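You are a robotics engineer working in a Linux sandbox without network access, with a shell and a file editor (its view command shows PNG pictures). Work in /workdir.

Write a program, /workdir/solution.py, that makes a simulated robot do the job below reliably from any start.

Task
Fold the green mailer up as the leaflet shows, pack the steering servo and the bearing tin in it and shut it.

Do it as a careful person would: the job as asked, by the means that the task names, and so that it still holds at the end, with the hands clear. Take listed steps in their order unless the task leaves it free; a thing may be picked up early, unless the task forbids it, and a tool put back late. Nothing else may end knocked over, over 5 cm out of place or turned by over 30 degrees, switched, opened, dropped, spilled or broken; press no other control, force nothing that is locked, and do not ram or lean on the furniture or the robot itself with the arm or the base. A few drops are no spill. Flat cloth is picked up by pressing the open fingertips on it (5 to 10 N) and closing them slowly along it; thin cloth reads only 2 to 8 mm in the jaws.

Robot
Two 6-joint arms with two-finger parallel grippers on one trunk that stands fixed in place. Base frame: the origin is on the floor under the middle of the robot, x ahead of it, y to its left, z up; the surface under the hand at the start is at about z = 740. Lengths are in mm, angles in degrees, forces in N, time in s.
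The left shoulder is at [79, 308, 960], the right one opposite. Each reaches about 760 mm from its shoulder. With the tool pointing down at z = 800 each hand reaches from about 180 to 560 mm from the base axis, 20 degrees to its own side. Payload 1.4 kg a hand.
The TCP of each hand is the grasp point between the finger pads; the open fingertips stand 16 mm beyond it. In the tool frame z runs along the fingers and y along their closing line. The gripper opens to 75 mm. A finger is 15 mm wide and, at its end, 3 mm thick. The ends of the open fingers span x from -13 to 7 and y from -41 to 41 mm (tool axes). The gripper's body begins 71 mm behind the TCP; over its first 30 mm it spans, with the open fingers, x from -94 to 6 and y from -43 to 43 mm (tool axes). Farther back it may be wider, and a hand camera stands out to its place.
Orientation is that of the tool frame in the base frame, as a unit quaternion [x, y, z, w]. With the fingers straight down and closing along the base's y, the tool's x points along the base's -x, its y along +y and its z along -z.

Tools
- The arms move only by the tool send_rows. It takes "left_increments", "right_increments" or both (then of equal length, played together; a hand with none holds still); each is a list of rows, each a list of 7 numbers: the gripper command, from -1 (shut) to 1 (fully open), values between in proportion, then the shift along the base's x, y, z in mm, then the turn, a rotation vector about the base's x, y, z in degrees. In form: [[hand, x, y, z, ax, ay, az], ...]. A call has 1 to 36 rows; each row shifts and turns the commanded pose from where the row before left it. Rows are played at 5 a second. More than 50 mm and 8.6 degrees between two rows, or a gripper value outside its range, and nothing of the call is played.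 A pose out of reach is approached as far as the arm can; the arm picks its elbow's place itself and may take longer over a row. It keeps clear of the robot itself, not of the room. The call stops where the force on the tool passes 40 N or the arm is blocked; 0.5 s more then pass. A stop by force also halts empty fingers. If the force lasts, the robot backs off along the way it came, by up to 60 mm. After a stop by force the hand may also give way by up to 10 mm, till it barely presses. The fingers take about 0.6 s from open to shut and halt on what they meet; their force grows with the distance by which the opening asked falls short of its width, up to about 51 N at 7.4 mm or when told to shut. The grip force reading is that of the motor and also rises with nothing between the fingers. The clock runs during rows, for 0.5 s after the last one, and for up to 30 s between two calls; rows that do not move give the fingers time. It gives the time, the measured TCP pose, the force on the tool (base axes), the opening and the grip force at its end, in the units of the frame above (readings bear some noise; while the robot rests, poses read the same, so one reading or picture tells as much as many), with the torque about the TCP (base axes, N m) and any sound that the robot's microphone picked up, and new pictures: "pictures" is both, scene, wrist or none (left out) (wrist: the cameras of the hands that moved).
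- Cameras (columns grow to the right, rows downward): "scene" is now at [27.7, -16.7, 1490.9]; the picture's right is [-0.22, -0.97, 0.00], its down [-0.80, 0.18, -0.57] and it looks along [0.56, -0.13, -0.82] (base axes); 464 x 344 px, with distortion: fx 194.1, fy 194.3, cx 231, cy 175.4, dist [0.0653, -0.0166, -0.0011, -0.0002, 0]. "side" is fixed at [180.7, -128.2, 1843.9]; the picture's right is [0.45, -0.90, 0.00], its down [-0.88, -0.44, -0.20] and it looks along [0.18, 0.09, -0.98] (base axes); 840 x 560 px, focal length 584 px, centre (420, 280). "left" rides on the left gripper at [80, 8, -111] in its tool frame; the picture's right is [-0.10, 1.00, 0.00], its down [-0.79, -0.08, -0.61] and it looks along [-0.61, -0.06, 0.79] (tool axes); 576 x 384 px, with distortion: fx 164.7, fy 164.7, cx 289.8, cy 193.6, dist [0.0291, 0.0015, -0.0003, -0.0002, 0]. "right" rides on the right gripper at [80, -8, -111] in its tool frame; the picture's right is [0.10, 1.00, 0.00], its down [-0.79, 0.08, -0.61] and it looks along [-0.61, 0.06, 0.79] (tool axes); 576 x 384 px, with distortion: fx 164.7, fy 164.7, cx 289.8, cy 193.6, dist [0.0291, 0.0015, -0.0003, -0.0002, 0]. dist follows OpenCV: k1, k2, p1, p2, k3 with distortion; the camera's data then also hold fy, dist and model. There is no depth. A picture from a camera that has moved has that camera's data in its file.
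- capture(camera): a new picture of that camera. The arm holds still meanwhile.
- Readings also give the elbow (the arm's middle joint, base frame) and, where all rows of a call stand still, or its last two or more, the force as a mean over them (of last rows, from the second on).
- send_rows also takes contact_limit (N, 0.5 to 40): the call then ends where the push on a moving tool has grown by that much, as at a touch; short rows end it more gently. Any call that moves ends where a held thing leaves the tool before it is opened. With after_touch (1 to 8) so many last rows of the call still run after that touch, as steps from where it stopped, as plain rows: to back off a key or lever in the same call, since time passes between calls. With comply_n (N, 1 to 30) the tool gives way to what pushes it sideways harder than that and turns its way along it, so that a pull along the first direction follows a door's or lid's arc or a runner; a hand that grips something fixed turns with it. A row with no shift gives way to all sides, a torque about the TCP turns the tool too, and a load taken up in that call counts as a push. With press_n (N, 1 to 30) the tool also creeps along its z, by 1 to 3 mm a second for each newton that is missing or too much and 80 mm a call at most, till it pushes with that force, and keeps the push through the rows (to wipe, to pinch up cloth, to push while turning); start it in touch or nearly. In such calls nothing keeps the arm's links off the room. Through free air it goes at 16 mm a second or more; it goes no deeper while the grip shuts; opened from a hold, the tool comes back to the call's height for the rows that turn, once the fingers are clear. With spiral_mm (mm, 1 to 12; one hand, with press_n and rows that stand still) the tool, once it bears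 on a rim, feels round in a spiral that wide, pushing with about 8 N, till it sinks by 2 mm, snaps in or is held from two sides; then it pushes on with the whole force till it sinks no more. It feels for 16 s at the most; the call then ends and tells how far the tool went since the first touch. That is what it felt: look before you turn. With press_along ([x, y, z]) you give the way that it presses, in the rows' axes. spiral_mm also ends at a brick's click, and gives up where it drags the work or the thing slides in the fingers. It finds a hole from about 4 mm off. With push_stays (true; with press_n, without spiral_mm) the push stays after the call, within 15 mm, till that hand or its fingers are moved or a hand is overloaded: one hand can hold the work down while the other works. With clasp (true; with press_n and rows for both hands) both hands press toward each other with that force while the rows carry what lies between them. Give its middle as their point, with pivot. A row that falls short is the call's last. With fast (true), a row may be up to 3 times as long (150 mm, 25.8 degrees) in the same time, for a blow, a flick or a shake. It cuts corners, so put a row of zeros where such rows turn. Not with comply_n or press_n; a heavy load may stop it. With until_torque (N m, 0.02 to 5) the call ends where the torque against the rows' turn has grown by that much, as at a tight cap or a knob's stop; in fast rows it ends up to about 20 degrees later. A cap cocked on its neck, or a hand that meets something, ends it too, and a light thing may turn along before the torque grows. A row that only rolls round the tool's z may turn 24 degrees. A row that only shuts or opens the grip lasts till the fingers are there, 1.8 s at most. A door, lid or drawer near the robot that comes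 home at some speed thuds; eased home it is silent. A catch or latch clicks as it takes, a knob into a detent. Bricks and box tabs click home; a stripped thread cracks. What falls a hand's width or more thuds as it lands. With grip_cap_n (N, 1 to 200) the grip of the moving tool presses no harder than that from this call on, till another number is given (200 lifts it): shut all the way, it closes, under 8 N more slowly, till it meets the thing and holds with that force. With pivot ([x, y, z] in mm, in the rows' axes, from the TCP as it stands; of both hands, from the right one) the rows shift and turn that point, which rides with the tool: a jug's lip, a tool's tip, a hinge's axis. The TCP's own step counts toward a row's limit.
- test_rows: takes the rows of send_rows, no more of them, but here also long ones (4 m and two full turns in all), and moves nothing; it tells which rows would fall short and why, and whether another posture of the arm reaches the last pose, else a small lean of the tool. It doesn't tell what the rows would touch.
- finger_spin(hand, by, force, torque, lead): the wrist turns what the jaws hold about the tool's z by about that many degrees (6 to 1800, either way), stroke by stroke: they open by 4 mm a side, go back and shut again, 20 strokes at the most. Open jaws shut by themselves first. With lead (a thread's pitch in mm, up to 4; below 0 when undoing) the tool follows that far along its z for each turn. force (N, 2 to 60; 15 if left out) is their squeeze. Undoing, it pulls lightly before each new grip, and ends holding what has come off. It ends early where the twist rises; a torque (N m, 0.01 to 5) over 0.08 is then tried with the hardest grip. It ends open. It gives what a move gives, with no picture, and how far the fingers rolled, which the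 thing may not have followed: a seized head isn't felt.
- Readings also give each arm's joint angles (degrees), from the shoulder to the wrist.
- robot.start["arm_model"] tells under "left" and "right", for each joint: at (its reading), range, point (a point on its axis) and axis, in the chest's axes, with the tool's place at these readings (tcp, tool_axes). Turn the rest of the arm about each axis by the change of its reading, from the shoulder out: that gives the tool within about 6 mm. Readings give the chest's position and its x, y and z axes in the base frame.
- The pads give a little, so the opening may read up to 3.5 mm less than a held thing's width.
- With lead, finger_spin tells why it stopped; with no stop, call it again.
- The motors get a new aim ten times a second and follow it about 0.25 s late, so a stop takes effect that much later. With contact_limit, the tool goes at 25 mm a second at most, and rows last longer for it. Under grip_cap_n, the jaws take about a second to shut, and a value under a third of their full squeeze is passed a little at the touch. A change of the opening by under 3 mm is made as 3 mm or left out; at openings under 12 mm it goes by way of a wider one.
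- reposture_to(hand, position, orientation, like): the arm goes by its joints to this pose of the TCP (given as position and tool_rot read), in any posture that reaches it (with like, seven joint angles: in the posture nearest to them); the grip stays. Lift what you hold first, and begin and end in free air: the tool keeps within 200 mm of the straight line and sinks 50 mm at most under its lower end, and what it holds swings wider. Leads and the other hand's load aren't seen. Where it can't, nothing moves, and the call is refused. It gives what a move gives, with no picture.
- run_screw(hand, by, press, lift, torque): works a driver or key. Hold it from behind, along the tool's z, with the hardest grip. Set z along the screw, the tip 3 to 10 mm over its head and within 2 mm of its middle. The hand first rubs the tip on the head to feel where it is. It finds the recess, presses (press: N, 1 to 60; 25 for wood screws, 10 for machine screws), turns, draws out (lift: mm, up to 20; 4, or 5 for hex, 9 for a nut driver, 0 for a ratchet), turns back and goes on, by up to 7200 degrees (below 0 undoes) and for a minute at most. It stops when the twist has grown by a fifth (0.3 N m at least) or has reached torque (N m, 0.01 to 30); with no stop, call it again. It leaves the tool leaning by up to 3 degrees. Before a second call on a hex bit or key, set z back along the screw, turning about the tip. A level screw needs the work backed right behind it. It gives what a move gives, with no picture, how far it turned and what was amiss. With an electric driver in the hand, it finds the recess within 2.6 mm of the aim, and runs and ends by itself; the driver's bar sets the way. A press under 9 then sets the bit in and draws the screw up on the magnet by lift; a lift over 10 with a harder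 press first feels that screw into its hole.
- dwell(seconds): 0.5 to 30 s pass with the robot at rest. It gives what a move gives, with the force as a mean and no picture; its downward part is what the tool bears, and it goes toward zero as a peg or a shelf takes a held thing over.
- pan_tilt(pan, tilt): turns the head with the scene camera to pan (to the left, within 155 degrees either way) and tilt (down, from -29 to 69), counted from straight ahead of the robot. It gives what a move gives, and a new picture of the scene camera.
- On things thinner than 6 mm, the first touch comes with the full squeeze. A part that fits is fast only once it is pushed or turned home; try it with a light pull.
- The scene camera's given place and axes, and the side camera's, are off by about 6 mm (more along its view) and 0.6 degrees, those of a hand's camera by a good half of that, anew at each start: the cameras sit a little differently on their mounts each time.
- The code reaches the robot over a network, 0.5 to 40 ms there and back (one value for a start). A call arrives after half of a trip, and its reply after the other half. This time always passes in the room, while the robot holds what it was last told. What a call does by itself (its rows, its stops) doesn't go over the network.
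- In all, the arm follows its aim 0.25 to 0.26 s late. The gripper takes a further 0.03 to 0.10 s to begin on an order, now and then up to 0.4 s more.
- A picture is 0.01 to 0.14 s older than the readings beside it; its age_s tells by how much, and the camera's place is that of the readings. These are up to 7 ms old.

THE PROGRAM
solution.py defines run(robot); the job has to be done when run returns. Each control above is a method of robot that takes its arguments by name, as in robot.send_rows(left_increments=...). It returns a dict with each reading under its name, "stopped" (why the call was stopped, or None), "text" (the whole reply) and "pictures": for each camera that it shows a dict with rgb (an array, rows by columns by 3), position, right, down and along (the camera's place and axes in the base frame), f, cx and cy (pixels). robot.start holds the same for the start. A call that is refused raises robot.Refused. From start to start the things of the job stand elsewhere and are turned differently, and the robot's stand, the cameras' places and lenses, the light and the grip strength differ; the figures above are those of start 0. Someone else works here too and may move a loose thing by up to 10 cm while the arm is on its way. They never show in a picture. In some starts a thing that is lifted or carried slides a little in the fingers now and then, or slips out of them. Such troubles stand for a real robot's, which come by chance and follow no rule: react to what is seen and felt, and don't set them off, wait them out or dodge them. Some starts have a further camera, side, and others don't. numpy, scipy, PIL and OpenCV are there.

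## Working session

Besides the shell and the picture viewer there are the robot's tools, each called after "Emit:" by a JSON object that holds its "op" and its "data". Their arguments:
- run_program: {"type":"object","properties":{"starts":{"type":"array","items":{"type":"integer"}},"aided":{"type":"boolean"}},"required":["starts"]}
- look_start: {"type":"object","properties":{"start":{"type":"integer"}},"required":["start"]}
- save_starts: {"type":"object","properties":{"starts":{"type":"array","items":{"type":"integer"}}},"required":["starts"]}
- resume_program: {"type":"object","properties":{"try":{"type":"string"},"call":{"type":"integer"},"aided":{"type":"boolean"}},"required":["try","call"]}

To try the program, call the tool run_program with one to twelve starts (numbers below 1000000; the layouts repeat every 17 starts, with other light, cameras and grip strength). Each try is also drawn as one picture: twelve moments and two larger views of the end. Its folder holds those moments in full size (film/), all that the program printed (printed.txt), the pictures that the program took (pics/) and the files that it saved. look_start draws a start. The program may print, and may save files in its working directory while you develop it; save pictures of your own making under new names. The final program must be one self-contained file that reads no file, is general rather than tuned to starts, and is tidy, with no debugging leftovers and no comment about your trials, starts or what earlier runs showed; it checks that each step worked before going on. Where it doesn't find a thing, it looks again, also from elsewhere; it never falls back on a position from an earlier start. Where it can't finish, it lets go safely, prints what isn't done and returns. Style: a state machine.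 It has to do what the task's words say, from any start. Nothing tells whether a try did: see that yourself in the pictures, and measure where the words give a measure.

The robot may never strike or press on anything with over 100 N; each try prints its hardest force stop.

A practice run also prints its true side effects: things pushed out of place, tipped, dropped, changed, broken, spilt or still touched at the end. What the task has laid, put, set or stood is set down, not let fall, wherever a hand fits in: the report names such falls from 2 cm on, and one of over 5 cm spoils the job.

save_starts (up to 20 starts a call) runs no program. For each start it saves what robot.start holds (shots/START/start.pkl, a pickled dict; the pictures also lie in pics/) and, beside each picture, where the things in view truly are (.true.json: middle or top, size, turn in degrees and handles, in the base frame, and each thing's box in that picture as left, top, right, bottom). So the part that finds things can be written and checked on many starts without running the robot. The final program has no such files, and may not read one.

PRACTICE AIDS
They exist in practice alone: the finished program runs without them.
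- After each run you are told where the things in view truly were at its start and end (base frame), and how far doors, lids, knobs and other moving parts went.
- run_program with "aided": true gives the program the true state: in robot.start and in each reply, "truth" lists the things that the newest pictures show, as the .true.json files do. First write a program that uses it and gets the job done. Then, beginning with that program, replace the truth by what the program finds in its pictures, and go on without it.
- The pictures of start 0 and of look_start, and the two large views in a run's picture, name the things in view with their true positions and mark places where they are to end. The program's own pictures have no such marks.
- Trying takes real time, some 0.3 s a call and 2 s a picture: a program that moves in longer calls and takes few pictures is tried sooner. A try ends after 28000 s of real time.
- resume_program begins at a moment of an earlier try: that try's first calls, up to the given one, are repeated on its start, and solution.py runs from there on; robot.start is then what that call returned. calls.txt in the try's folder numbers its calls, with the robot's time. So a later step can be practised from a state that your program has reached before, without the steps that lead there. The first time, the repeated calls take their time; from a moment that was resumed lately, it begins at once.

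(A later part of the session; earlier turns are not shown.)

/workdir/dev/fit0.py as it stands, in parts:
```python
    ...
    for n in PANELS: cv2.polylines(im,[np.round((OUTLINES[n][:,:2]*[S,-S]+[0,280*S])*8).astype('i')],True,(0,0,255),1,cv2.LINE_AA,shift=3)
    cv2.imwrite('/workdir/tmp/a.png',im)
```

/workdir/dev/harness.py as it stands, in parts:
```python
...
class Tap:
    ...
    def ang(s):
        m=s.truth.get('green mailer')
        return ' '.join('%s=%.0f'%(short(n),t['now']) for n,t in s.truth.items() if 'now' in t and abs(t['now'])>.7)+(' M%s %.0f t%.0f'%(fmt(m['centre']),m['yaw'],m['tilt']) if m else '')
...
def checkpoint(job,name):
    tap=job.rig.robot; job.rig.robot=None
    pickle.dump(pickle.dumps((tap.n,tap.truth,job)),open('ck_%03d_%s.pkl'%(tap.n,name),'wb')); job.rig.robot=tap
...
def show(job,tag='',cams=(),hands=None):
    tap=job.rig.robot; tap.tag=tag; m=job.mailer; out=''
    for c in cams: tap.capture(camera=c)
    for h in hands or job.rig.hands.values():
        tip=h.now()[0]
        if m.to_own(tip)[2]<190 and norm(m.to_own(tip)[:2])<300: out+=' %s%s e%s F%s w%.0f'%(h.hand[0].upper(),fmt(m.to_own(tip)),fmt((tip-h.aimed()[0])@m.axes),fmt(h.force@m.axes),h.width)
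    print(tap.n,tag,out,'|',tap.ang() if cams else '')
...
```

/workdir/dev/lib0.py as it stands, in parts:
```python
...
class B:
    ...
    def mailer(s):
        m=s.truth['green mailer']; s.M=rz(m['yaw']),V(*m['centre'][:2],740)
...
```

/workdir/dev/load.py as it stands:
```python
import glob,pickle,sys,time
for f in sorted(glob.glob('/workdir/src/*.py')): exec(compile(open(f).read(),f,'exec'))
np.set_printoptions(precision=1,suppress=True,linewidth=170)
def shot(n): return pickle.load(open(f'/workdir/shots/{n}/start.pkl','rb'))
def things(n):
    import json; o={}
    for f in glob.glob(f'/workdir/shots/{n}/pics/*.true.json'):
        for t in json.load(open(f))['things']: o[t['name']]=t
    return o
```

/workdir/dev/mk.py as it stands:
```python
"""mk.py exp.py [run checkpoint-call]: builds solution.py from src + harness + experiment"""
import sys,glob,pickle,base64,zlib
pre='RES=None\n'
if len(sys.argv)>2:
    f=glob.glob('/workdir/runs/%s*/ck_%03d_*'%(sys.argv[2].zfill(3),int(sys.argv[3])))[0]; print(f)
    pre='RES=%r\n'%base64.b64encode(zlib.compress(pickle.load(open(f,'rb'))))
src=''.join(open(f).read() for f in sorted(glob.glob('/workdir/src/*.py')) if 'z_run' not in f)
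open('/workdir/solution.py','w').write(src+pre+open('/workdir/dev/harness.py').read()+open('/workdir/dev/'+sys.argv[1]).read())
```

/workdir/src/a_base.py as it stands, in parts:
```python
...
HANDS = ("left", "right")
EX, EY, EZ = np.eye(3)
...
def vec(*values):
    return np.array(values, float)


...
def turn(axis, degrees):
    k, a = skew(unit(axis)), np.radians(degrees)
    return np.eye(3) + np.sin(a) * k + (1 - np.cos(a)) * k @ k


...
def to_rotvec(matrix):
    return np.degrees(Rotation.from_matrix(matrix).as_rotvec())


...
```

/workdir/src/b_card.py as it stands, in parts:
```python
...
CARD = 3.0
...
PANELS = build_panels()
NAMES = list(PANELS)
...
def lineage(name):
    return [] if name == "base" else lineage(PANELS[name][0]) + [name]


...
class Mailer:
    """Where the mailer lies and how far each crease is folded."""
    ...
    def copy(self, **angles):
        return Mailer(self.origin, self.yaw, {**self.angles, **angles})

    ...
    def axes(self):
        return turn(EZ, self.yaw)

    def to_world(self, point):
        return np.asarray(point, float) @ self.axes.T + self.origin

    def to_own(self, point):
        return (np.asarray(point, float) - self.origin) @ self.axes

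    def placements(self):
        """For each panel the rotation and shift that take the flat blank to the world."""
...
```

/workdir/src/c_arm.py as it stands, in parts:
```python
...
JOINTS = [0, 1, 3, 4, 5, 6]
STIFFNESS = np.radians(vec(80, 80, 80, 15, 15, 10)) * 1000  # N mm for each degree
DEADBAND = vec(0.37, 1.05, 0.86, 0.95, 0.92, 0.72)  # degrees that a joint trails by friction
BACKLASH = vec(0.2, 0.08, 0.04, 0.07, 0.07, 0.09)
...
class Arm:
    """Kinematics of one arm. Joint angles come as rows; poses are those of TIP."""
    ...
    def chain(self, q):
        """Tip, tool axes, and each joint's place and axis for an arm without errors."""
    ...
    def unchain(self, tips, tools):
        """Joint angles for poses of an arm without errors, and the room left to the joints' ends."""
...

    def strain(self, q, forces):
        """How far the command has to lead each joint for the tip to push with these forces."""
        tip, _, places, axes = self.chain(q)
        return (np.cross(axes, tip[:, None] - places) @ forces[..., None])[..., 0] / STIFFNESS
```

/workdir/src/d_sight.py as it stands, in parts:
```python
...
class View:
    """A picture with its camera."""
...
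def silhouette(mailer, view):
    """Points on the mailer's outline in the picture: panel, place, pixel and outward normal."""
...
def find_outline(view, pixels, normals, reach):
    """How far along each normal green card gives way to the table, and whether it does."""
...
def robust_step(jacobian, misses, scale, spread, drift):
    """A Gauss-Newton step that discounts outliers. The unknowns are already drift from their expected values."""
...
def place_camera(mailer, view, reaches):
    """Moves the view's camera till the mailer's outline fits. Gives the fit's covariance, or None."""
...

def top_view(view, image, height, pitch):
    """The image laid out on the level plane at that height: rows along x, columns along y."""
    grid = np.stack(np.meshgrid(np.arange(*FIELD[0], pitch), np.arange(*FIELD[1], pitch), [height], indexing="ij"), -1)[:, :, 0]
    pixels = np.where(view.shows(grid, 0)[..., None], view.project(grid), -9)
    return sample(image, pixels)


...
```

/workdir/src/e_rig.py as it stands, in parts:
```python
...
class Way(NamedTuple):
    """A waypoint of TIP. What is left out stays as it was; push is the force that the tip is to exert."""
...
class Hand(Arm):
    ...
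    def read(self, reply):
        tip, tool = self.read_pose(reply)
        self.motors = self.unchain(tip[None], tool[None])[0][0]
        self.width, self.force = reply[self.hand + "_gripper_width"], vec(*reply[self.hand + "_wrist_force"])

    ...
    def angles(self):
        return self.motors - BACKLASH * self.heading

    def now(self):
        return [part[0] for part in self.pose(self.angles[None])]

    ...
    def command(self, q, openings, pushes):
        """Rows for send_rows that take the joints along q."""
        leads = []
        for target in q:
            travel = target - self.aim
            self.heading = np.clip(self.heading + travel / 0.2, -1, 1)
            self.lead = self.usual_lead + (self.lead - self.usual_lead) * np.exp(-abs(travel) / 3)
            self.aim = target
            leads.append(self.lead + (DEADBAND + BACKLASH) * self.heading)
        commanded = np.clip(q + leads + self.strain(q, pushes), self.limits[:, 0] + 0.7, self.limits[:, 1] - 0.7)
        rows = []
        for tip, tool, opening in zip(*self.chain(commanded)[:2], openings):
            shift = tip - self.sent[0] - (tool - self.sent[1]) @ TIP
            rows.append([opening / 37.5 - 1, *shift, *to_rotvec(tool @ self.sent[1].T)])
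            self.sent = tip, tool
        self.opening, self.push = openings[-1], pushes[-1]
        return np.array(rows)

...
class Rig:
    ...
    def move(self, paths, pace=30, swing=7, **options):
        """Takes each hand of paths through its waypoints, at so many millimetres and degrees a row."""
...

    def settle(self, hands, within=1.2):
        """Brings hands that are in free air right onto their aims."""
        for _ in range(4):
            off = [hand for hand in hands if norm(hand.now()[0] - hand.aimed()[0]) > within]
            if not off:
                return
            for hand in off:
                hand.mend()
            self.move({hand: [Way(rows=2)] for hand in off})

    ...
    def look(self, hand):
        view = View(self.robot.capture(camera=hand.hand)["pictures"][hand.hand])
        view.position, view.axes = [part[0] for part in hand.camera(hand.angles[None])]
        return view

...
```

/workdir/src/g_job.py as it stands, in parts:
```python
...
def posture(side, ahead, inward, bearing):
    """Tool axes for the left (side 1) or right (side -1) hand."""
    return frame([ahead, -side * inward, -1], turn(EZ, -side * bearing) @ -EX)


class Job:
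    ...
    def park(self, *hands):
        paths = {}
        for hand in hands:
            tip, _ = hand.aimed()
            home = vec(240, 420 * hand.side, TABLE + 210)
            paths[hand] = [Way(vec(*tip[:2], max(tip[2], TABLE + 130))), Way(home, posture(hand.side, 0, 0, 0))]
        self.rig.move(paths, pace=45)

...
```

```bash
cd /workdir && cat > tmp/sc.py <<'E'
exec(open('/workdir/dev/load.py').read())
import re,collections
D=pickle.load(open(glob.glob('runs/013*/probe.pkl')[0],'rb')); s=shot(15); A={h:Arm(h,s) for h in HANDS}
print(collections.Counter((d[0],tuple(re.findall(r'\(row \d+: ([a-z0-9\' ]+)',d[3]))) for d in D))
n=0
for k,PL,PR,t in D:
    if k=='pair' and 'other' in t and n<6: n+=1; print(t[:420])
def rows(t): return [(h,[int(x) for x in r.split(', ')],why,float(mm)) for h,r,why,mm in re.findall(r'(left|right) hand would fall short: row ([\d, ]+) \(row \d+: ([^;]+); short by ([\d.]+)',t)]
o=[]
for k,PL,PR,t in D:
    if k=='body':
        r=rows(t)
        if r and 'body' in r[0][2] and r[0][1][0]>1:
            i=r[0][1][0]-1; p,T=PR[i]; p=p+vec(r[0][3],0,0); q=A['right'].unchain(p[None],T[None])[0]; _,_,P,_=A['right'].chain(q)
            o.append(np.r_[p,P[0,2],P[0,3],P[0,4],P[0,5],p+T@vec(87,0,-135),r[0][3]])
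np.set_printoptions(precision=0); print(np.array(o)[:25])
E
python3 tmp/sc.py
```

```text
Counter({('pair', ()): 273, ('body', ("the arm would meet the robot's body",)): 124, ('pair', ('the arm would meet the other arm', 'the arm would meet the other arm')): 86, ('pair', ('joint 6 at its end ',)): 44, ('body', ()): 21, ('body', ('joint 3 at its end ',)): 9, ('pair', ('joint 6 at its end ', 'the arm would meet the other arm')): 6, ('body', ('joint 6 at its end ',)): 5, ('pair', ('the arm would meet the other arm',)): 4, ('pair', ("the arm would meet the robot's body",)): 3, ('pair', ('the arm would meet the other arm', 'joint 6 at its end ')): 2, ('pair', ('joint 3 at its end ',)): 1, ('pair', ('joint 6 at its end ', "the arm would meet the robot's body")): 1, ('body', ('joint 4 at its end ',)): 1})
right hand would fall short: row 1, 2, 3, 4, 5 (row 1: joint 6 at its end (1 is at the shoulder); short by 22.0 mm and 18.0 degrees; another posture of the arm reaches the last pose)
left hand would fall short: row 8 (row 8: the arm would meet the other arm; short by 8.0 mm and 0.0 degrees; another posture of the arm reaches the last pose)
right hand would fall short: row 8 (row 8: the arm would meet the other arm; short by 9.0 mm and 0.0 degrees; another posture of the arm reaches the last pose)
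left hand would fall short: row 10 (row 10: the arm would meet the other arm; short by 8.0 mm and 0.0 degrees; another posture of the arm reaches the last pose)
right hand would fall short: row 10 (row 10: the arm would meet the other arm; short by 9.0 mm and 0.0 degrees; another posture of the arm reaches the last pose)
left hand would fall short: row 10, 11 (row 10: the arm would meet the other arm; short by 6.0 mm and 0.0 degrees; another posture of the arm reaches the last pose)
right hand would fall short: row 11 (row 11: the arm would meet the other arm; short by 9.0 mm and 0.0 degrees; another posture of the arm reaches the last pose)
right hand would fall short: row 1, 2 (row 1: joint 6 at its end (1 is at the shoulder); short by 11.0 mm and 7.0 degrees; another posture of the arm reaches the last pose)
left hand would fall short: row 1, 2, 3, 4, 5 (row 1: joint 6 at its end (1 is at the shoulder); short by 21.0 mm and 19.0 degrees; another posture of the arm reaches the last pose)
[[ 304.   -7.  756.  173. -212. 1194.  253. -148.  963.  312. -102.  927.  298. -102.  875.  182.  -47.  852.    4.]
 [ 193. -147.  812.  136. -300. 1218.  239. -299.  988.  272. -299.  911.  230. -274.  890.  146. -200.  957.   13.]
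 [ 296. -178.  823.   87. -249. 1221.  143. -141. 1000.  169.  -89.  940.  177. -127.  904.  238. -225.  965.   16.]
 [ 170.  -80.  850.   38. -320. 1219.  195. -175. 1084.  241. -132. 1029.  209. -136.  987.  150. -226.  913.   10.]
 [ 297. -197.  778.   97. -278. 1223.  235. -194. 1029.  289. -161.  974.  273. -180.  928.  168. -231.  868.   17.]
 [ 184. -204.  821.  -81. -366. 1157.  133. -266. 1068.  187. -240. 1010.  156. -239.  967.  205. -341.  902.    4.]
 [ 319. -129.  805.   92. -283. 1223.  172. -240.  988.  245. -200.  977.  248. -195.  924.  177. -204.  815.   19.]
 [ 205.  -82.  803.   68. -295. 1224.  151. -240.  992.  216. -198.  961.  202. -191.  910.   83. -141.  890.    5.]
 [ 177. -291.  849.   43. -282. 1220.  181. -426. 1065.  185. -429.  982.  169. -379.  974.   76. -410.  888.   17.]
 [ 252. -224.  808.  -45. -312. 1192.  153. -289. 1037.  225. -280.  995.  205. -267.  947.  170. -354.  856.   12.]
 [ 148.    3.  865.   53. -249. 1222.   25.  -50. 1069.   16.   13. 1015.   44.  -10.  976.   86. -127.  937.    8.]
 [ 172. -151.  859.    7. -353. 1206.  173. -187. 1116.  213. -148. 1053.  191. -169. 1009.   67. -189.  974.   12.]
 [ 335.  -45.  828.  114. -209. 1210.  214.  -43. 1048.  248.   14.  997.  255.  -20.  957.  178.  -59.  859.   15.]
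 [ 299.  -10.  815.   98. -199. 1209.  137.  -96.  982.  165.  -23.  953.  177.  -37.  903.  271. -125.  923.   19.]
 [ 306. -179.  754.  219. -319. 1184.  235. -321.  932.  303. -329.  882.  281. -302.  842.  186. -213.  856.    6.]
 [ 219. -251.  883.   -4. -382. 1193.  144. -193. 1117.  177. -152. 1051.  169. -188. 1013.  120. -308.  995.   19.]
 [ 211.  -49.  835.   64. -236. 1220.   75.  -65. 1035.   79.   -4.  978.  101.  -35.  941.  129. -160.  918.   11.]
 [ 181.  -19.  745.  146. -148. 1174.  235.    9.  997.  253.   41.  922.  225.   10.  889.  194. -116.  872.   21.]
 [ 332.   69.  753.  144. -115. 1150.  172.  -54.  907.  207.   22.  898.  221.   22.  847.  281.  -79.  790.   12.]
 [ 253. -226.  802.  -42. -299. 1194.  141. -300. 1020.  215. -300.  981.  202. -292.  931.  118. -203.  885.   13.]
 [ 272. -285.  769.  221. -384. 1169.  335. -443.  952.  338. -445.  868.  308. -402.  862.  180. -377.  864.   12.]
 [ 170.   17.  830.  103. -226. 1216.  208.  -43. 1077.  238.    9. 1018.  213.   -9.  975.  152. -112.  924.   10.]
 [ 156.  -21.  863.   59. -292. 1224.   28. -137. 1027.   13.  -60.  996.   42.  -70.  952.  111. -169.  905.   16.]
 [ 316. -143.  836.   37. -311. 1220.  152. -258. 1002.  228. -223.  991.  233. -221.  938.  162. -129.  879.   16.]
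 [ 177.   53.  841.   89. -146. 1186.  132.   84. 1093.  140.  128. 1022.  139.   90.  985.  180.  -34.  976.   17.]]
```

```bash
cd /workdir && cat > dev/geo.py <<'E'
# dev-only geometry: hand shape, clearances
from scipy.spatial import cKDTree
def finger_pts(sgn,opening):
    o=[]
    for h in np.r_[0:24:4,24:66:7]:
        th=np.interp(h,[0,20,40,62],[3,7,13,22]); x0=np.interp(h,[0,45,62],[-6,-49,-87]); x1=np.interp(h,[0,20],[6,9])
        for x in np.linspace(x0,x1,max(3,int((x1-x0)/8))):
            for y in(0,th): o.append((x,sgn*(opening/2+y),-h))
    return np.array(o)
def boxpts(lo,hi,p=14):
    g=np.stack(np.meshgrid(*[np.linspace(a,b,max(2,int((b-a)/p)+1)) for a,b in zip(lo,hi)]),-1).reshape(-1,3)
    return g[((g==lo)|(g==hi)).any(1)]
BODY=np.vstack([boxpts((-93,-45,-100),(7,45,-70)),[(-43+29*np.cos(a),29*np.sin(a),-h) for a in np.arange(0,6.28,.52) for h in range(100,170,16)],boxpts((66,-22,-158),(108,22,-114)),boxpts((-10,-10,-150),(66,10,-135))])
def hand_pts(tip,tool,opening):
    P=np.vstack([finger_pts(1,opening),finger_pts(-1,opening),BODY]); return P@tool.T+tip,-P[:,2]
def arm_spheres(A,tip,tool):
    q,room=A.unchain(tip[None],tool[None]); P=A.chain(q)[2][0]
    C=[P[5],P[4],P[3],(P[3]+P[4])/2]+[P[2]+(P[3]-P[2])*t for t in np.arange(0,1,.15)]
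    return np.array(C),np.array([32,36,40,36]+[45]*7),q[0],room[0]
def cloud(A,tip,tool,opening):
    C,r,q,room=arm_spheres(A,tip,tool); P,_=hand_pts(tip,tool,opening)
    return np.vstack([P,C]),np.r_[np.zeros(len(P)),r],room
def pair_gap(a,b):
    n=11; d=cKDTree(a[0][:-n]).query(b[0][:-n])[0].min()
    d=min(d,(norm(a[0][-n:,None]-b[0],axis=2)-a[1][-n:,None]-b[1]).min(),(norm(b[0][-n:,None]-a[0],axis=2)-b[1][-n:,None]-a[1]).min()); return d
def body_gap(a,X=145,Z0=850,Z1=900):
    P,r=a[:2]; return (np.hypot(np.maximum(P[:,0]-X,0),np.maximum(np.maximum(P[:,2]-Z1,Z0-P[:,2]),0))-r).min()
def poly_dist(P,outline):
    o=np.array(outline,float); a=o; b=np.roll(o,-1,0); d=b-a; p=P[:,None,:2]
    t=np.clip(((p-a)*d).sum(2)/(d*d).sum(1),0,1); e=norm(p-a-t[...,None]*d,axis=2).min(1)
    ins=(((a[:,1]>p[...,1])!=(b[:,1]>p[...,1]))&(p[...,0]<a[:,0]+(p[...,1]-a[:,1])*d[:,0]/(d[:,1]+1e-12))).sum(1)%2==1
    return np.hypot(np.where(ins,0,e),np.maximum(abs(P[:,2]-1.5)-1.5,0))
def card_gaps(m,P,r=0):
    return {n:(poly_dist((P-t)@R,PANELS[n][3])-r).min() for n,(R,t) in m.placements().items()}
E
cat > tmp/sc2.py <<'E'
exec(open('/workdir/dev/load.py').read()); exec(open('/workdir/dev/geo.py').read())
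import re
D=pickle.load(open(glob.glob('runs/013*/probe.pkl')[0],'rb')); s=shot(15); A={h:Arm(h,s) for h in HANDS}
def rows(t): return [(h,[int(x) for x in r.split(', ')],why,float(mm)) for h,r,why,mm in re.findall(r'(left|right) hand would fall short: row ([\d, ]+) \(row \d+: ([^;]+); short by ([\d.]+)',t)]
B=[];g=[];ok=[]
for k,PL,PR,t in D:
    r=rows(t)
    if k=='body' and r and 'body' in r[0][2] and r[0][1][0]>1:
        p,T=PR[r[0][1][0]-1]; B.append(cloud(A['right'],p+vec(r[0][3],0,0),T,0))
    if k=='pair' and len(r)==2 and all('other' in x[2] for x in r) and r[0][1][0]==r[1][1][0]>1:
        i=r[0][1][0]-1; g.append(pair_gap(cloud(A['left'],PL[i][0]+vec(0,r[0][3],0),PL[i][1],0),cloud(A['right'],PR[i][0]-vec(0,r[1][3],0),PR[i][1],0)))
    if k=='pair' and not r: ok.append(pair_gap(cloud(A['left'],*PL[-1],0),cloud(A['right'],*PR[-1],0)))
print('pair boundary',np.percentile(g,[0,10,25,50,75,90,100]),'ok',np.percentile(ok,[0,2,10,50]))
best=sorted((np.subtract(*np.percentile(x:=[body_gap(b,X,a,c) for b in B],[85,15])),X,a,c,np.percentile(x,[0,10,50,90,100]).round().tolist()) for X in(130,140,150,160) for a in(800,820,840,860,880) for c in(890,900,915,930))
print(best[:3])
E
python3 tmp/sc2.py
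```

```text
pair boundary [-24.6  -9.6  -1.7   1.7   3.7   8.8  19.8] ok [-51.1 -36.3 -10.1   3.1]
[(np.float64(0.0), 160, 800, 900, [-26.0, -1.0, 0.0, 0.0, 26.0]), (np.float64(0.0), 160, 820, 900, [-26.0, -1.0, 0.0, 0.0, 26.0]), (np.float64(0.583580143918017), 160, 840, 900, [-26.0, -1.0, 0.0, 4.0, 26.0])]
```

```bash
cd /workdir && python3 - <<'E'
s=open('dev/geo.py').read()
a=s.index('def body_gap'); b=s.index('def poly_dist')
s=s[:a]+'''def body_gap(a,X=150,Z0=860,Z1=900):
    P,r=a[:2]; u=P[:,0]-X; v=np.maximum(P[:,2]-Z1,Z0-P[:,2])
    return (np.hypot(np.maximum(u,0),np.maximum(v,0))+np.minimum(np.maximum(u,v),0)-r).min()
'''+s[b:]
open('dev/geo.py','w').write(s)
E
sed -i 's/for X in(130,140,150,160)/for X in(130,140,150,160,170)/' tmp/sc2.py; python3 tmp/sc2.py | tail -1
python3 - <<'E'
exec(open('/workdir/dev/load.py').read())
# top views of all 17 layouts from the side/scene camera at table height
ims=[]
for n in range(17):
    s=shot(n); v=View(s['pictures']['side']); im=top_view(v,v.rgb,740,4)[::-1,::-1,::-1].clip(0,255).astype('u1').copy()
    for x in range(100,900,100): cv2.line(im,(0,(900-x)//4),(6,(900-x)//4),(0,0,255)); 
    cv2.putText(im,str(n),(10,15),0,.5,(0,0,255),2); ims.append(im[:210,20:-20])
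ims+=[0*ims[0]]*3
cv2.imwrite('tmp/a.png',np.vstack([np.hstack(ims[i:i+4]) for i in range(0,20,4)]))
E
```

```text
[(np.float64(17.568118708370413), 170, 880, 890, [-24.0, -5.0, -4.0, 20.0, 43.0]), (np.float64(19.002801224901418), 170, 880, 900, [-33.0, -10.0, -8.0, 18.0, 43.0]), (np.float64(20.26056350995349), 170, 860, 890, [-24.0, -15.0, -11.0, 12.0, 31.0])]
```

View /workdir/tmp/a.png

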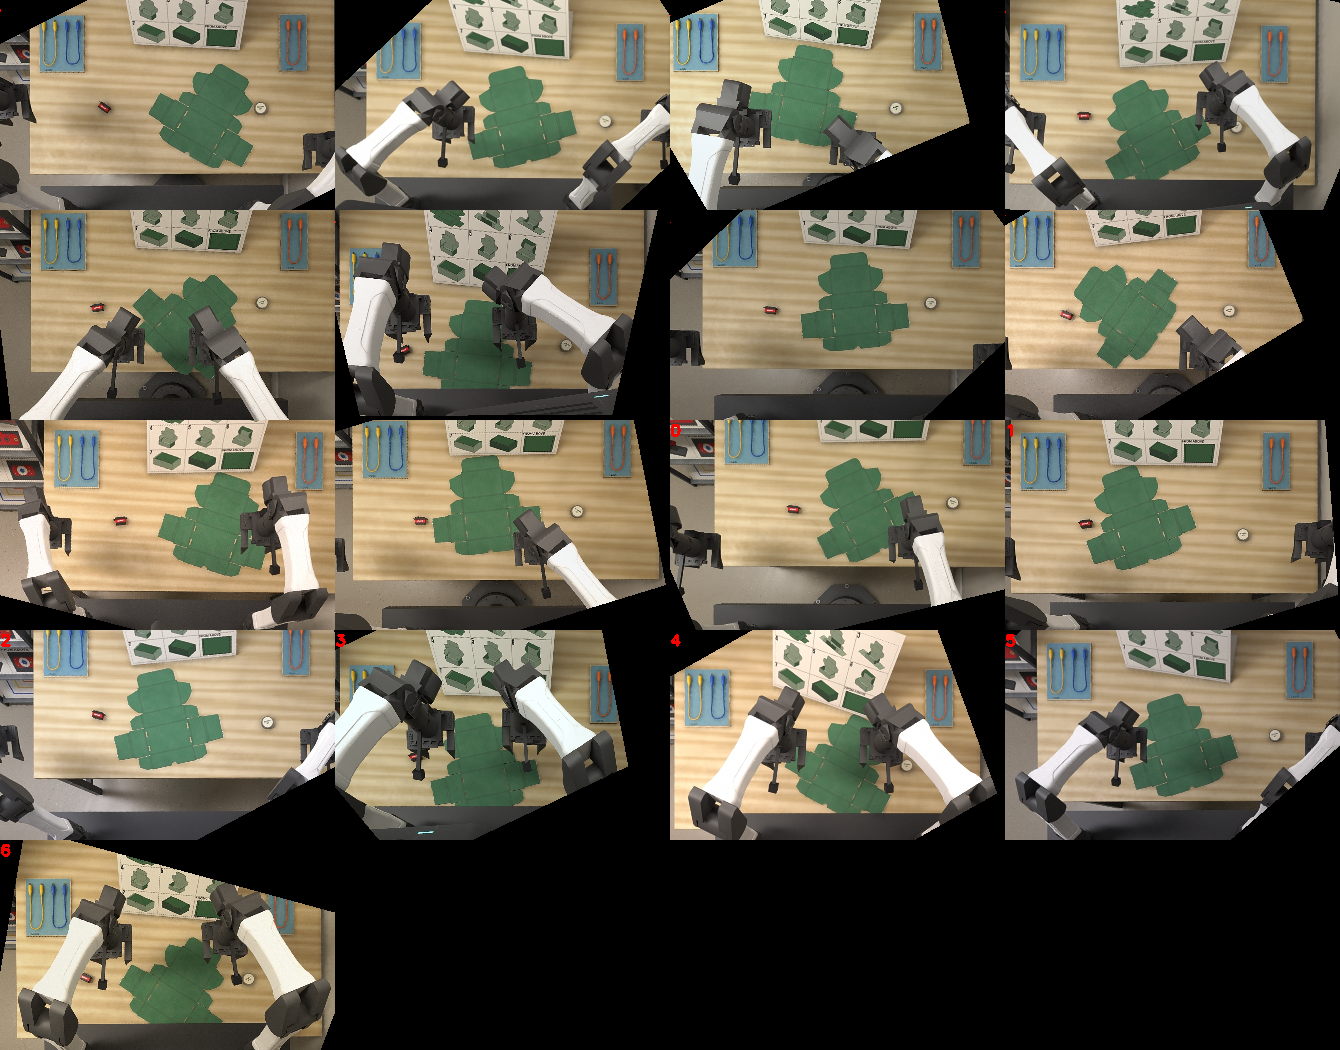

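```bash
cd /workdir && sed -i 's/X=150,Z0=860,Z1=900/X=170,Z0=870,Z1=895/' dev/geo.py
cat > dev/x3.py <<'E'
def experiment(job):
    rig=job.rig; m=job.mailer; L,R=job.left,job.right; tap=rig.robot
    def truetip(h):
        v=rig.look(h); p0,a0=v.position.copy(),v.axes.copy(); c=place_camera(job.mailer,v,(14,10,6,4,3,3))
        tip=h.now()[0]; T=v.axes@a0.T; t=v.position+T@(tip-p0)
        print('      true tip',job.mailer.to_own(t),'rot',to_rotvec(T)@m.axes,c is not None,tap.ang())
    for h,lean in ((L,(0,0,40)),(L,(.1,.7,0)),(R,(.1,.7,90))):
        tool=posture(h.side,*lean); p=m.to_world([-70*h.side,-20,3])
        rig.move({h:[Way(p+80*EZ,tool,0),Way(p+10*EZ,rows=5),Way(rows=2)]}); rig.settle([h]); show(job,'settled'); truetip(h)
        rig.move({h:[Way(p)]},pace=4)
        for f in(5,12,25):
            rig.move({h:[Way(push=vec(0,0,-f)),Way(rows=2)]}); show(job,str(f)); truetip(h)
        rig.move({h:[Way(push=vec(0,0,0)),Way(p+80*EZ)]}); job.park(h)
    p=m.to_world([-40,0,3]); tool=posture(1,0,.3,40)
    rig.move({L:[Way(p+80*EZ,tool,0),Way(p+10*EZ,rows=5),Way(p,rows=3),Way(push=vec(0,0,-15)),Way(rows=2)]}); show(job,'press')
    for i in range(1,5):
        rig.move({L:[Way(p+m.axes@vec(-15*i,0,0)),Way(rows=2)]},pace=5); show(job,'drag',['left'])
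    for i in range(3,-2,-1):
        rig.move({L:[Way(p+m.axes@vec(-15*i,0,0)),Way(rows=2)]},pace=5); show(job,'drag',['left'])
    rig.move({L:[Way(push=vec(0,0,-32)),Way(rows=2)]}); show(job,'press')
    p=m.to_world([120,0,3]); tool=posture(-1,0,.5,40)
    rig.move({R:[Way(p+80*EZ,tool,0),Way(p+10*EZ,rows=5),Way(p,rows=3),Way(push=vec(0,0,-6)),Way(rows=2)]}); show(job,'press')
    for i in range(1,6):
        rig.move({R:[Way(p+m.axes@vec(12*i,0,0)),Way(rows=2)]},pace=5); show(job,'rub',['right'],[R])
E
python3 dev/mk.py x3.py 12 40
```

```text
/workdir/runs/012_start15/ck_040_cal.pkl
```

Emit:
{"op": "resume_program", "data": {"try": "012_start15", "call": 40, "aided": true}}

```text
start 15: the program ran to its end; ended at 158 s after 73 calls; force stops 0; side effects: px mailer is still touched; px mailer right inner is still touched; picture: runs/014_start15/film.png
truly, at the start (base frame, mm): green mailer middle [364.0, -44.0, 741.0], turned -73.0 degrees; steering servo middle [481.0, 223.0, 750.0], turned -75.0 degrees; green mailer inside top [367.0, -43.0, 743.0], turned -73.0 degrees; bearing tin middle [467.0, -410.0, 748.0], turned -74.0 degrees; green mailer left outer wall middle [328.0, 71.0, 741.0], turned to -0.0 degrees (shut 90.0, open 0.0); green mailer left wall top middle [318.0, 102.0, 741.0], turned to 0.0 degrees (shut 90.0, open 0.0); green mailer left inner wall middle [308.0, 133.0, 741.0], turned to 0.0 degrees (shut 90.0, open 0.0); green mailer left back ear middle [409.0, 86.0, 741.0], turned to 0.0 degrees (shut 90.0, open 0.0); green mailer left front ear middle [252.0, 37.0, 741.0], turned to -0.0 degrees (shut 90.0, open 0.0); green mailer back wall middle [443.0, -19.0, 741.0], turned to -0.0 degrees (shut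 90.0, open 0.0); green mailer front wall middle [284.0, -69.0, 741.0], turned to 0.0 degrees (shut 90.0, open 0.0); green mailer left lid wing middle [492.0, 102.0, 741.0], turned to 0.0 degrees (shut 90.0, open 0.0); green mailer lid middle [521.0, 5.0, 741.0], turned to -0.0 degrees (shut 90.0, open 0.0); green mailer right outer wall middle [400.0, -159.0, 741.0], turned to -0.0 degrees (shut 90.0, open 0.0); green mailer right back ear middle [475.0, -126.0, 741.0], turned to 0.0 degrees (shut 90.0, open 0.0); green mailer right front ear middle [318.0, -175.0, 741.0], turned to -0.0 degrees (shut 90.0, open 0.0)
truly, at the end (base frame, mm): green mailer middle [360.0, -22.0, 741.0], turned -73.0 degrees; steering servo middle [481.0, 223.0, 750.0], turned -75.0 degrees; green mailer inside top [364.0, -21.0, 743.0], turned -73.0 degrees; bearing tin middle [467.0, -410.0, 748.0], turned -74.0 degrees; green mailer right inner wall middle [413.0, -200.0, 741.0], turned to 0.2 degrees (shut 90.0, open 0.0); green mailer right wall top middle [403.0, -169.0, 741.0], turned to -0.2 degrees (shut 90.0, open 0.0); green mailer left outer wall middle [325.0, 93.0, 742.0], turned to 0.1 degrees (shut 90.0, open 0.0); green mailer right outer wall middle [394.0, -138.0, 742.0], turned to 0.0 degrees (shut 90.0, open 0.0); green mailer back wall middle [440.0, 2.0, 741.0], turned to 0.0 degrees (shut 90.0, open 0.0); green mailer left back ear middle [407.0, 108.0, 741.0], turned to 0.0 degrees (shut 90.0, open 0.0); green mailer front wall middle [280.0, -46.0, 742.0], turned to 0.1 degrees (shut 90.0, open 0.0); green mailer left wall top middle [316.0, 125.0, 742.0], turned to -0.0 degrees (shut 90.0, open 0.0); green mailer left front ear middle [249.0, 61.0, 742.0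], turned to 0.0 degrees (shut 90.0, open 0.0); green mailer right front ear middle [313.0, -152.0, 742.0], turned to 0.0 degrees (shut 90.0, open 0.0); green mailer right back ear middle [470.0, -105.0, 742.0], turned to 0.0 degrees (shut 90.0, open 0.0); green mailer left inner wall middle [307.0, 156.0, 742.0], turned to -0.0 degrees (shut 90.0, open 0.0)
truly, parts that move: green mailer left outer wall turns from 90 (shut) to 0 (open) degrees: -0 at the start, -0 to 0.1 on the way, 0.1 at the end; green mailer left wall top turns from 90 (shut) to 0 (open) degrees: 0 at the start, 0 to 0 on the way, -0 at the end; green mailer left inner wall turns from 90 (shut) to 0 (open) degrees: 0 at the start, 0 to 0 on the way, -0 at the end; green mailer left back ear turns from 90 (shut) to 0 (open) degrees: 0 at the start, 0 to 0 on the way, 0 at the end; green mailer left front ear turns from 90 (shut) to 0 (open) degrees: -0 at the start, -0 to -0 on the way, 0 at the end; green mailer back wall turns from 90 (shut) to 0 (open) degrees: -0 at the start, -0 to -0 on the way, 0 at the end; green mailer front wall turns from 90 (shut) to 0 (open) degrees: 0 at the start, 0 to 0.1 on the way, 0.1 at the end; green mailer left lid wing turns from 90 (shut) to 0 (open) degrees: 0 at the start, 0 to 0 on the way, 0 at the end
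,1) e(-1,1,-2) F(0,0,14) w0 | 
      true tip [-70.2 -18.8   1.2] rot [ 0.1 -0.1  0. ] True  M(364,-44,741) -73 t0
52 25  L(-72,-19,-1) e(-2,1,-4) F(1,0,25) w0 | 
      true tip [-70.2 -18.8   1.1] rot [ 0.1 -0.2 -0. ] True  M(364,-44,741) -73 t0
60 settled  L(-68,-18,15) e(1,2,2) F(-2,-3,2) w0 | 
      true tip [-68.2 -17.2  14.8] rot [ 0.1 -0.  -0. ] True  M(364,-44,742) -73 t0
63 5  L(-67,-16,3) e(3,4,-0) F(1,-1,4) w0 | 
      true tip [-65.9 -15.    3.1] rot [ 0.1 -0.2 -0.1] True  M(364,-44,741) -73 t0
65 12  L(-68,-16,1) e(2,4,-2) F(-0,-1,11) w0 | 
      true tip [-66.  -15.    2.9] rot [-0.2 -0.5 -0.1] True  M(364,-44,741) -73 t0
67 25  L(-70,-18,-1) e(0,1,-4) F(-1,1,23) w0 | 
      true tip [-66.  -15.    2.6] rot [-0.1 -1.1  0.2] True  M(364,-44,741) -73 t0
72 settled  R(70,-20,13) e(-0,1,0) F(-1,-1,-3) w0 | 
      true tip [ 69.1 -19.4  13.2] rot [ 0.1  0.  -0.1] True  M(364,-44,742) -73 t0
75 5  R(69,-22,4) e(-2,-1,1) F(-1,-1,8) w0 | 
      true tip [ 68.9 -20.1   6.7] rot [ 0.4  0.  -0.1] True  M(363,-44,741) -73 t0
77 12  R(68,-23,2) e(-3,-2,0) F(0,-1,16) w0 | 
      true tip [ 69.  -20.1   6.7] rot [ 0.7 -0.  -0.1] True  M(363,-44,741) -73 t0
79 25  R(66,-32,-4) e(-4,-10,-6) F(0,0,24) w0 | 
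      true tip [ 68.9 -20.1   6.5] rot [ 2.4 -0.3 -0.2] True  M(363,-44,741) -73 t0
83 press  L(-42,-2,1) e(-2,-2,-2) F(-0,2,17) w0 | 
85 drag  L(-42,-2,1) e(13,-2,-2) F(5,0,11) w0 |  M(363,-44,741) -73 t0
87 drag  L(-47,-2,2) e(23,-2,-1) F(5,0,8) w0 |  M(363,-42,741) -73 t0
89 drag  L(-60,2,1) e(25,2,-2) F(6,1,8) w0 |  M(362,-33,741) -73 t0
91 drag  L(-75,4,2) e(25,4,-1) F(5,2,8) w0 |  M(360,-22,741) -73 t0
93 drag  L(-74,5,2) e(11,5,-1) F(-2,-0,12) w0 |  M(360,-22,741) -73 t0
95 drag  L(-72,5,1) e(-2,5,-2) F(-3,0,16) w0 |  M(360,-22,741) -73 t0
97 drag  L(-72,4,1) e(-17,4,-2) F(-4,1,17) w0 |  M(360,-22,741) -73 t0
99 drag  L(-71,3,1) e(-31,3,-2) F(-6,1,18) w0 |  M(360,-22,741) -73 t0
101 drag  L(-70,3,0) e(-45,3,-3) F(-7,1,19) w0 |  M(360,-22,741) -73 t0
102 press  L(-76,1,-6) e(-51,1,-9) F(-3,4,34) w0 | 
103 press  L(-76,1,-6) e(-51,1,-9) F(-3,4,33) w0 R(119,-3,2) e(-1,-2,-1) F(2,2,10) w0 | 
105 rub  R(122,-4,3) e(-10,-4,-0) F(-3,-2,4) w0 |  M(360,-22,741) -73 t0
107 rub  R(131,-8,3) e(-13,-8,-0) F(-3,-4,5) w0 |  M(360,-22,741) -73 t0
109 rub  R(142,-10,3) e(-14,-10,-0) F(-3,-4,4) w0 |  M(360,-22,741) -73 t0
111 rub  R(154,-11,3) e(-14,-11,0) F(-3,-3,3) w0 |  M(360,-22,741) -73 t0
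113 rub  R(165,-12,3) e(-15,-11,0) F(-4,-3,4) w0 |  M(360,-22,741) -73 t0
```

```bash
cd /workdir
python3 - <<'E'
s=open('/workdir/src/c_arm.py').read()
s=s.replace('''STIFFNESS = np.radians(vec(80, 80, 80, 15, 15, 10)) * 1000  # N mm for each degree
''','''SOFTNESS = np.degrees(1 / vec(80, 80, 80, 15, 15, 10))  # degrees that a motor gives for each N m
FLEX = vec(0.04, 0.04, 0.04, 0.6, 0.5, 0.6)  # and the joint beyond the motor
''')
s=s.replace('''    def strain(self, q, forces):
        """How far the command has to lead each joint for the tip to push with these forces."""''','''    def torques(self, q, forces):
        """What each joint has to exert, in N m, for the tip to push with these forces."""''').replace('[..., 0] / STIFFNESS','[..., 0] / 1000')
open('/workdir/src/c_arm.py','w').write(s)
s=open('/workdir/src/e_rig.py').read()
s=s.replace('self.strain(q, pushes)','(SOFTNESS + FLEX) * self.torques(q, pushes)')
s=s.replace('return self.motors - BACKLASH * self.heading','return self.motors - BACKLASH * self.heading - FLEX * self.torques(self.motors[None], self.push[None])[0]')
s=s.replace('''        """Brings hands that are in free air right onto their aims."""
        for _ in range(4):''','''        """Brings hands that are in free air right onto their aims."""
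        self.move({hand: [Way(rows=1)] for hand in hands})
        for _ in range(4):''').replace('within=1.2','within=1.5')
open('/workdir/src/e_rig.py','w').write(s)
s=open('/workdir/src/d_sight.py').read()
s=s.replace('''def top_view(''','''def levers(mailer, panels, places, creases):
    """How each place moves with the mailer's x, y and yaw and with each of these creases."""
    placed = mailer.placements()
    moves = [np.broadcast_to(EX, places.shape), np.broadcast_to(EY, places.shape), np.radians(np.cross(EZ, places - mailer.origin))]
    for name in creases:
        rot, shift = placed[name]
        _, point, axis, _ = PANELS[name]
        carried = np.array([name in lineage(other) for other in NAMES])[panels]
        moves.append(np.radians(np.cross(rot @ axis, places - rot @ vec(*point, CARD / 2) - shift)) * carried[:, None])
    return np.stack(moves, 2)


def track(mailer, views, creases=(), reaches=(20, 14, 10, 6, 4, 3, 3)):
    """Fits the mailer's place and the angles of these creases to the views."""
    own = 3 + len(creases)
    spread = np.concatenate([vec(15, 15, 6), np.full(len(creases), 15.0)] + [vec(0.7, 0.7, 0.7, 0.15, 0.15, 0.15, 0.3)] * len(views))
    drift, fitted = np.zeros(len(spread)), mailer
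    for reach in reaches:
        blocks, all_misses = [], []
        for i, view in enumerate(views):
            panels, places, pixels, normals = silhouette(fitted, view)
            if not len(places):
                continue
            misses, seen = find_outline(view, pixels, normals, reach)
            panels, places, gradient = panels[seen], places[seen], view.gradient(places[seen], normals[seen])
            block, camera = np.zeros((len(places), len(spread))), slice(own + 7 * i, own + 7 * i + 7)
            block[:, :own] = (gradient[:, None] @ levers(fitted, panels, places, creases))[:, 0]
            block[:, camera] = np.hstack([-gradient, -np.radians(np.cross(places - view.position, gradient)), np.ones((len(places), 1))])
            blocks.append(block)
            all_misses.append(misses[seen] - block[:, camera] @ drift[camera])
        step, information = robust_step(np.vstack(blocks), np.concatenate(all_misses), max(0.5, reach / 6), spread, drift)
        drift += step
        fitted = Mailer(mailer.origin + vec(*drift[:2], 0), mailer.yaw + drift[2], mailer.angles)
        for name, change in zip(creases, drift[3:]):
            fitted.angles[name] += change
    return fitted


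def top_view(''')
open('/workdir/src/d_sight.py','w').write(s)
E
cat > dev/plan.py <<'E'
exec(open('/workdir/dev/load.py').read()); exec(open('/workdir/dev/geo.py').read())
S0=shot(15); ARMS={1:Arm('left',S0),-1:Arm('right',S0)}
def lean(m,side,ahead,inward,bearing):
    return turn(EZ,m.yaw+90)@posture(side,np.tan(np.radians(ahead)),np.tan(np.radians(inward)),bearing)
def rate(m,side,tip,tool,opening,touch=(),other=None,hmin=14):
    A=ARMS[side]; c=cloud(A,tip,tool,opening); P,h=hand_pts(tip,tool,opening); h=np.r_[h,np.full(11,300)]
    o={'room':c[2],'body':body_gap(c),'table':((c[0][:,2]-c[1]-740)[h>25]).min()}
    if other is not None: o['other']=pair_gap(c,other)
    for n,(R,t) in m.placements().items():
        if all(abs(m.angles[k])<1 for k in lineage(n)): continue
        d=poly_dist((c[0]-t)@R,PANELS[n][3])-c[1]
        o[n]=d[h>hmin].min() if n in touch else d.min()
    return o
def brief(o,k=5): return ' '.join('%s %.0f'%(n,v) for n,v in o.items() if n in('room','other') or v<(40 if n=='body' else 22))
E
cat > tmp/p1.py <<'E'
exec(open('/workdir/dev/plan.py').read())
for xc,yc,yaw in((280,0,-90),(365,50,-90),(365,-60,-90),(365,50,-105),(375,0,-115),(280,0,-110)):
    m=Mailer([xc,yc,740],yaw); print(xc,yc,yaw)
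    for l in((0,25,0),(15,25,0),(25,25,0),(25,35,0)):
        t=lean(m,-1,*l); w=20; tip=m.to_world([74.5,235,1])+t@vec(0,w/2,0)*np.sign(t[2,1])
        print('  scoop',l,brief(rate(m,-1,tip,t,w)))
    for l in((0,30,30),(-10,40,30),(10,35,0),(0,15,60)):
        t=lean(m,1,*l); print('  hold',l,brief(rate(m,1,m.to_world([0,35,3]),t,0)),'|',brief(rate(m,1,m.to_world([-165,30,3]),t,0)))
E
python3 tmp/p1.py
```

```text
280 0 -90
  scoop (0, 25, 0) room 35
  scoop (15, 25, 0) room 63
  scoop (25, 25, 0) room 70 table 19
  scoop (25, 35, 0) room 64 table 16
  hold (0, 30, 30) room 60 body 39 | room 43 body 34
  hold (-10, 40, 30) room 50 table 19 | room 48 table 19
  hold (10, 35, 0) room 46 body 16 table 21 | room 34 body 11 table 21
  hold (0, 15, 60) room 62 | room 45
365 50 -90
  scoop (0, 25, 0) room -99
  scoop (15, 25, 0) room -99
  scoop (25, 25, 0) room 48 table 19
  scoop (25, 35, 0) room 48 table 16
  hold (0, 30, 30) room 61 | room 57
  hold (-10, 40, 30) room 48 table 19 | room 41 table 19
  hold (10, 35, 0) room 60 table 21 | room 53 table 21
  hold (0, 15, 60) room 54 | room 58
365 -60 -90
  scoop (0, 25, 0) room -99
  scoop (15, 25, 0) room 37
  scoop (25, 25, 0) room 56 table 19
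  scoop (25, 35, 0) room 54 table 16
  hold (0, 30, 30) room 63 | room 60
  hold (-10, 40, 30) room 51 table 19 | room 47 table 19
  hold (10, 35, 0) room 66 table 21 | room 57 table 21
  hold (0, 15, 60) room 42 | room 57
365 50 -105
  scoop (0, 25, 0) room -99
  scoop (15, 25, 0) room 56
  scoop (25, 25, 0) room 63 table 19
  scoop (25, 35, 0) room 63 table 16
  hold (0, 30, 30) room 53 | room 39
  hold (-10, 40, 30) room 39 table 19 | room 18 table 19
  hold (10, 35, 0) room 55 table 21 | room 50 table 21
  hold (0, 15, 60) room 48 | room 46
375 0 -115
  scoop (0, 25, 0) room 47
  scoop (15, 25, 0) room 66
  scoop (25, 25, 0) room 71 table 19
  scoop (25, 35, 0) room 71 table 16
  hold (0, 30, 30) room 40 | room 24
  hold (-10, 40, 30) room 20 table 19 | room -99 table 19
  hold (10, 35, 0) room 54 table 21 | room 37 table 21
  hold (0, 15, 60) room 37 | room 35
280 0 -110
  scoop (0, 25, 0) room 61
  scoop (15, 25, 0) room 66
  scoop (25, 25, 0) room 56 table 19
  scoop (25, 35, 0) room 52 table 16
  hold (0, 30, 30) room 60 | room 52
  hold (-10, 40, 30) room 47 table 19 | room 34 table 19
  hold (10, 35, 0) room 57 table 21 | room 52 table 21
  hold (0, 15, 60) room 55 | room 56
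```

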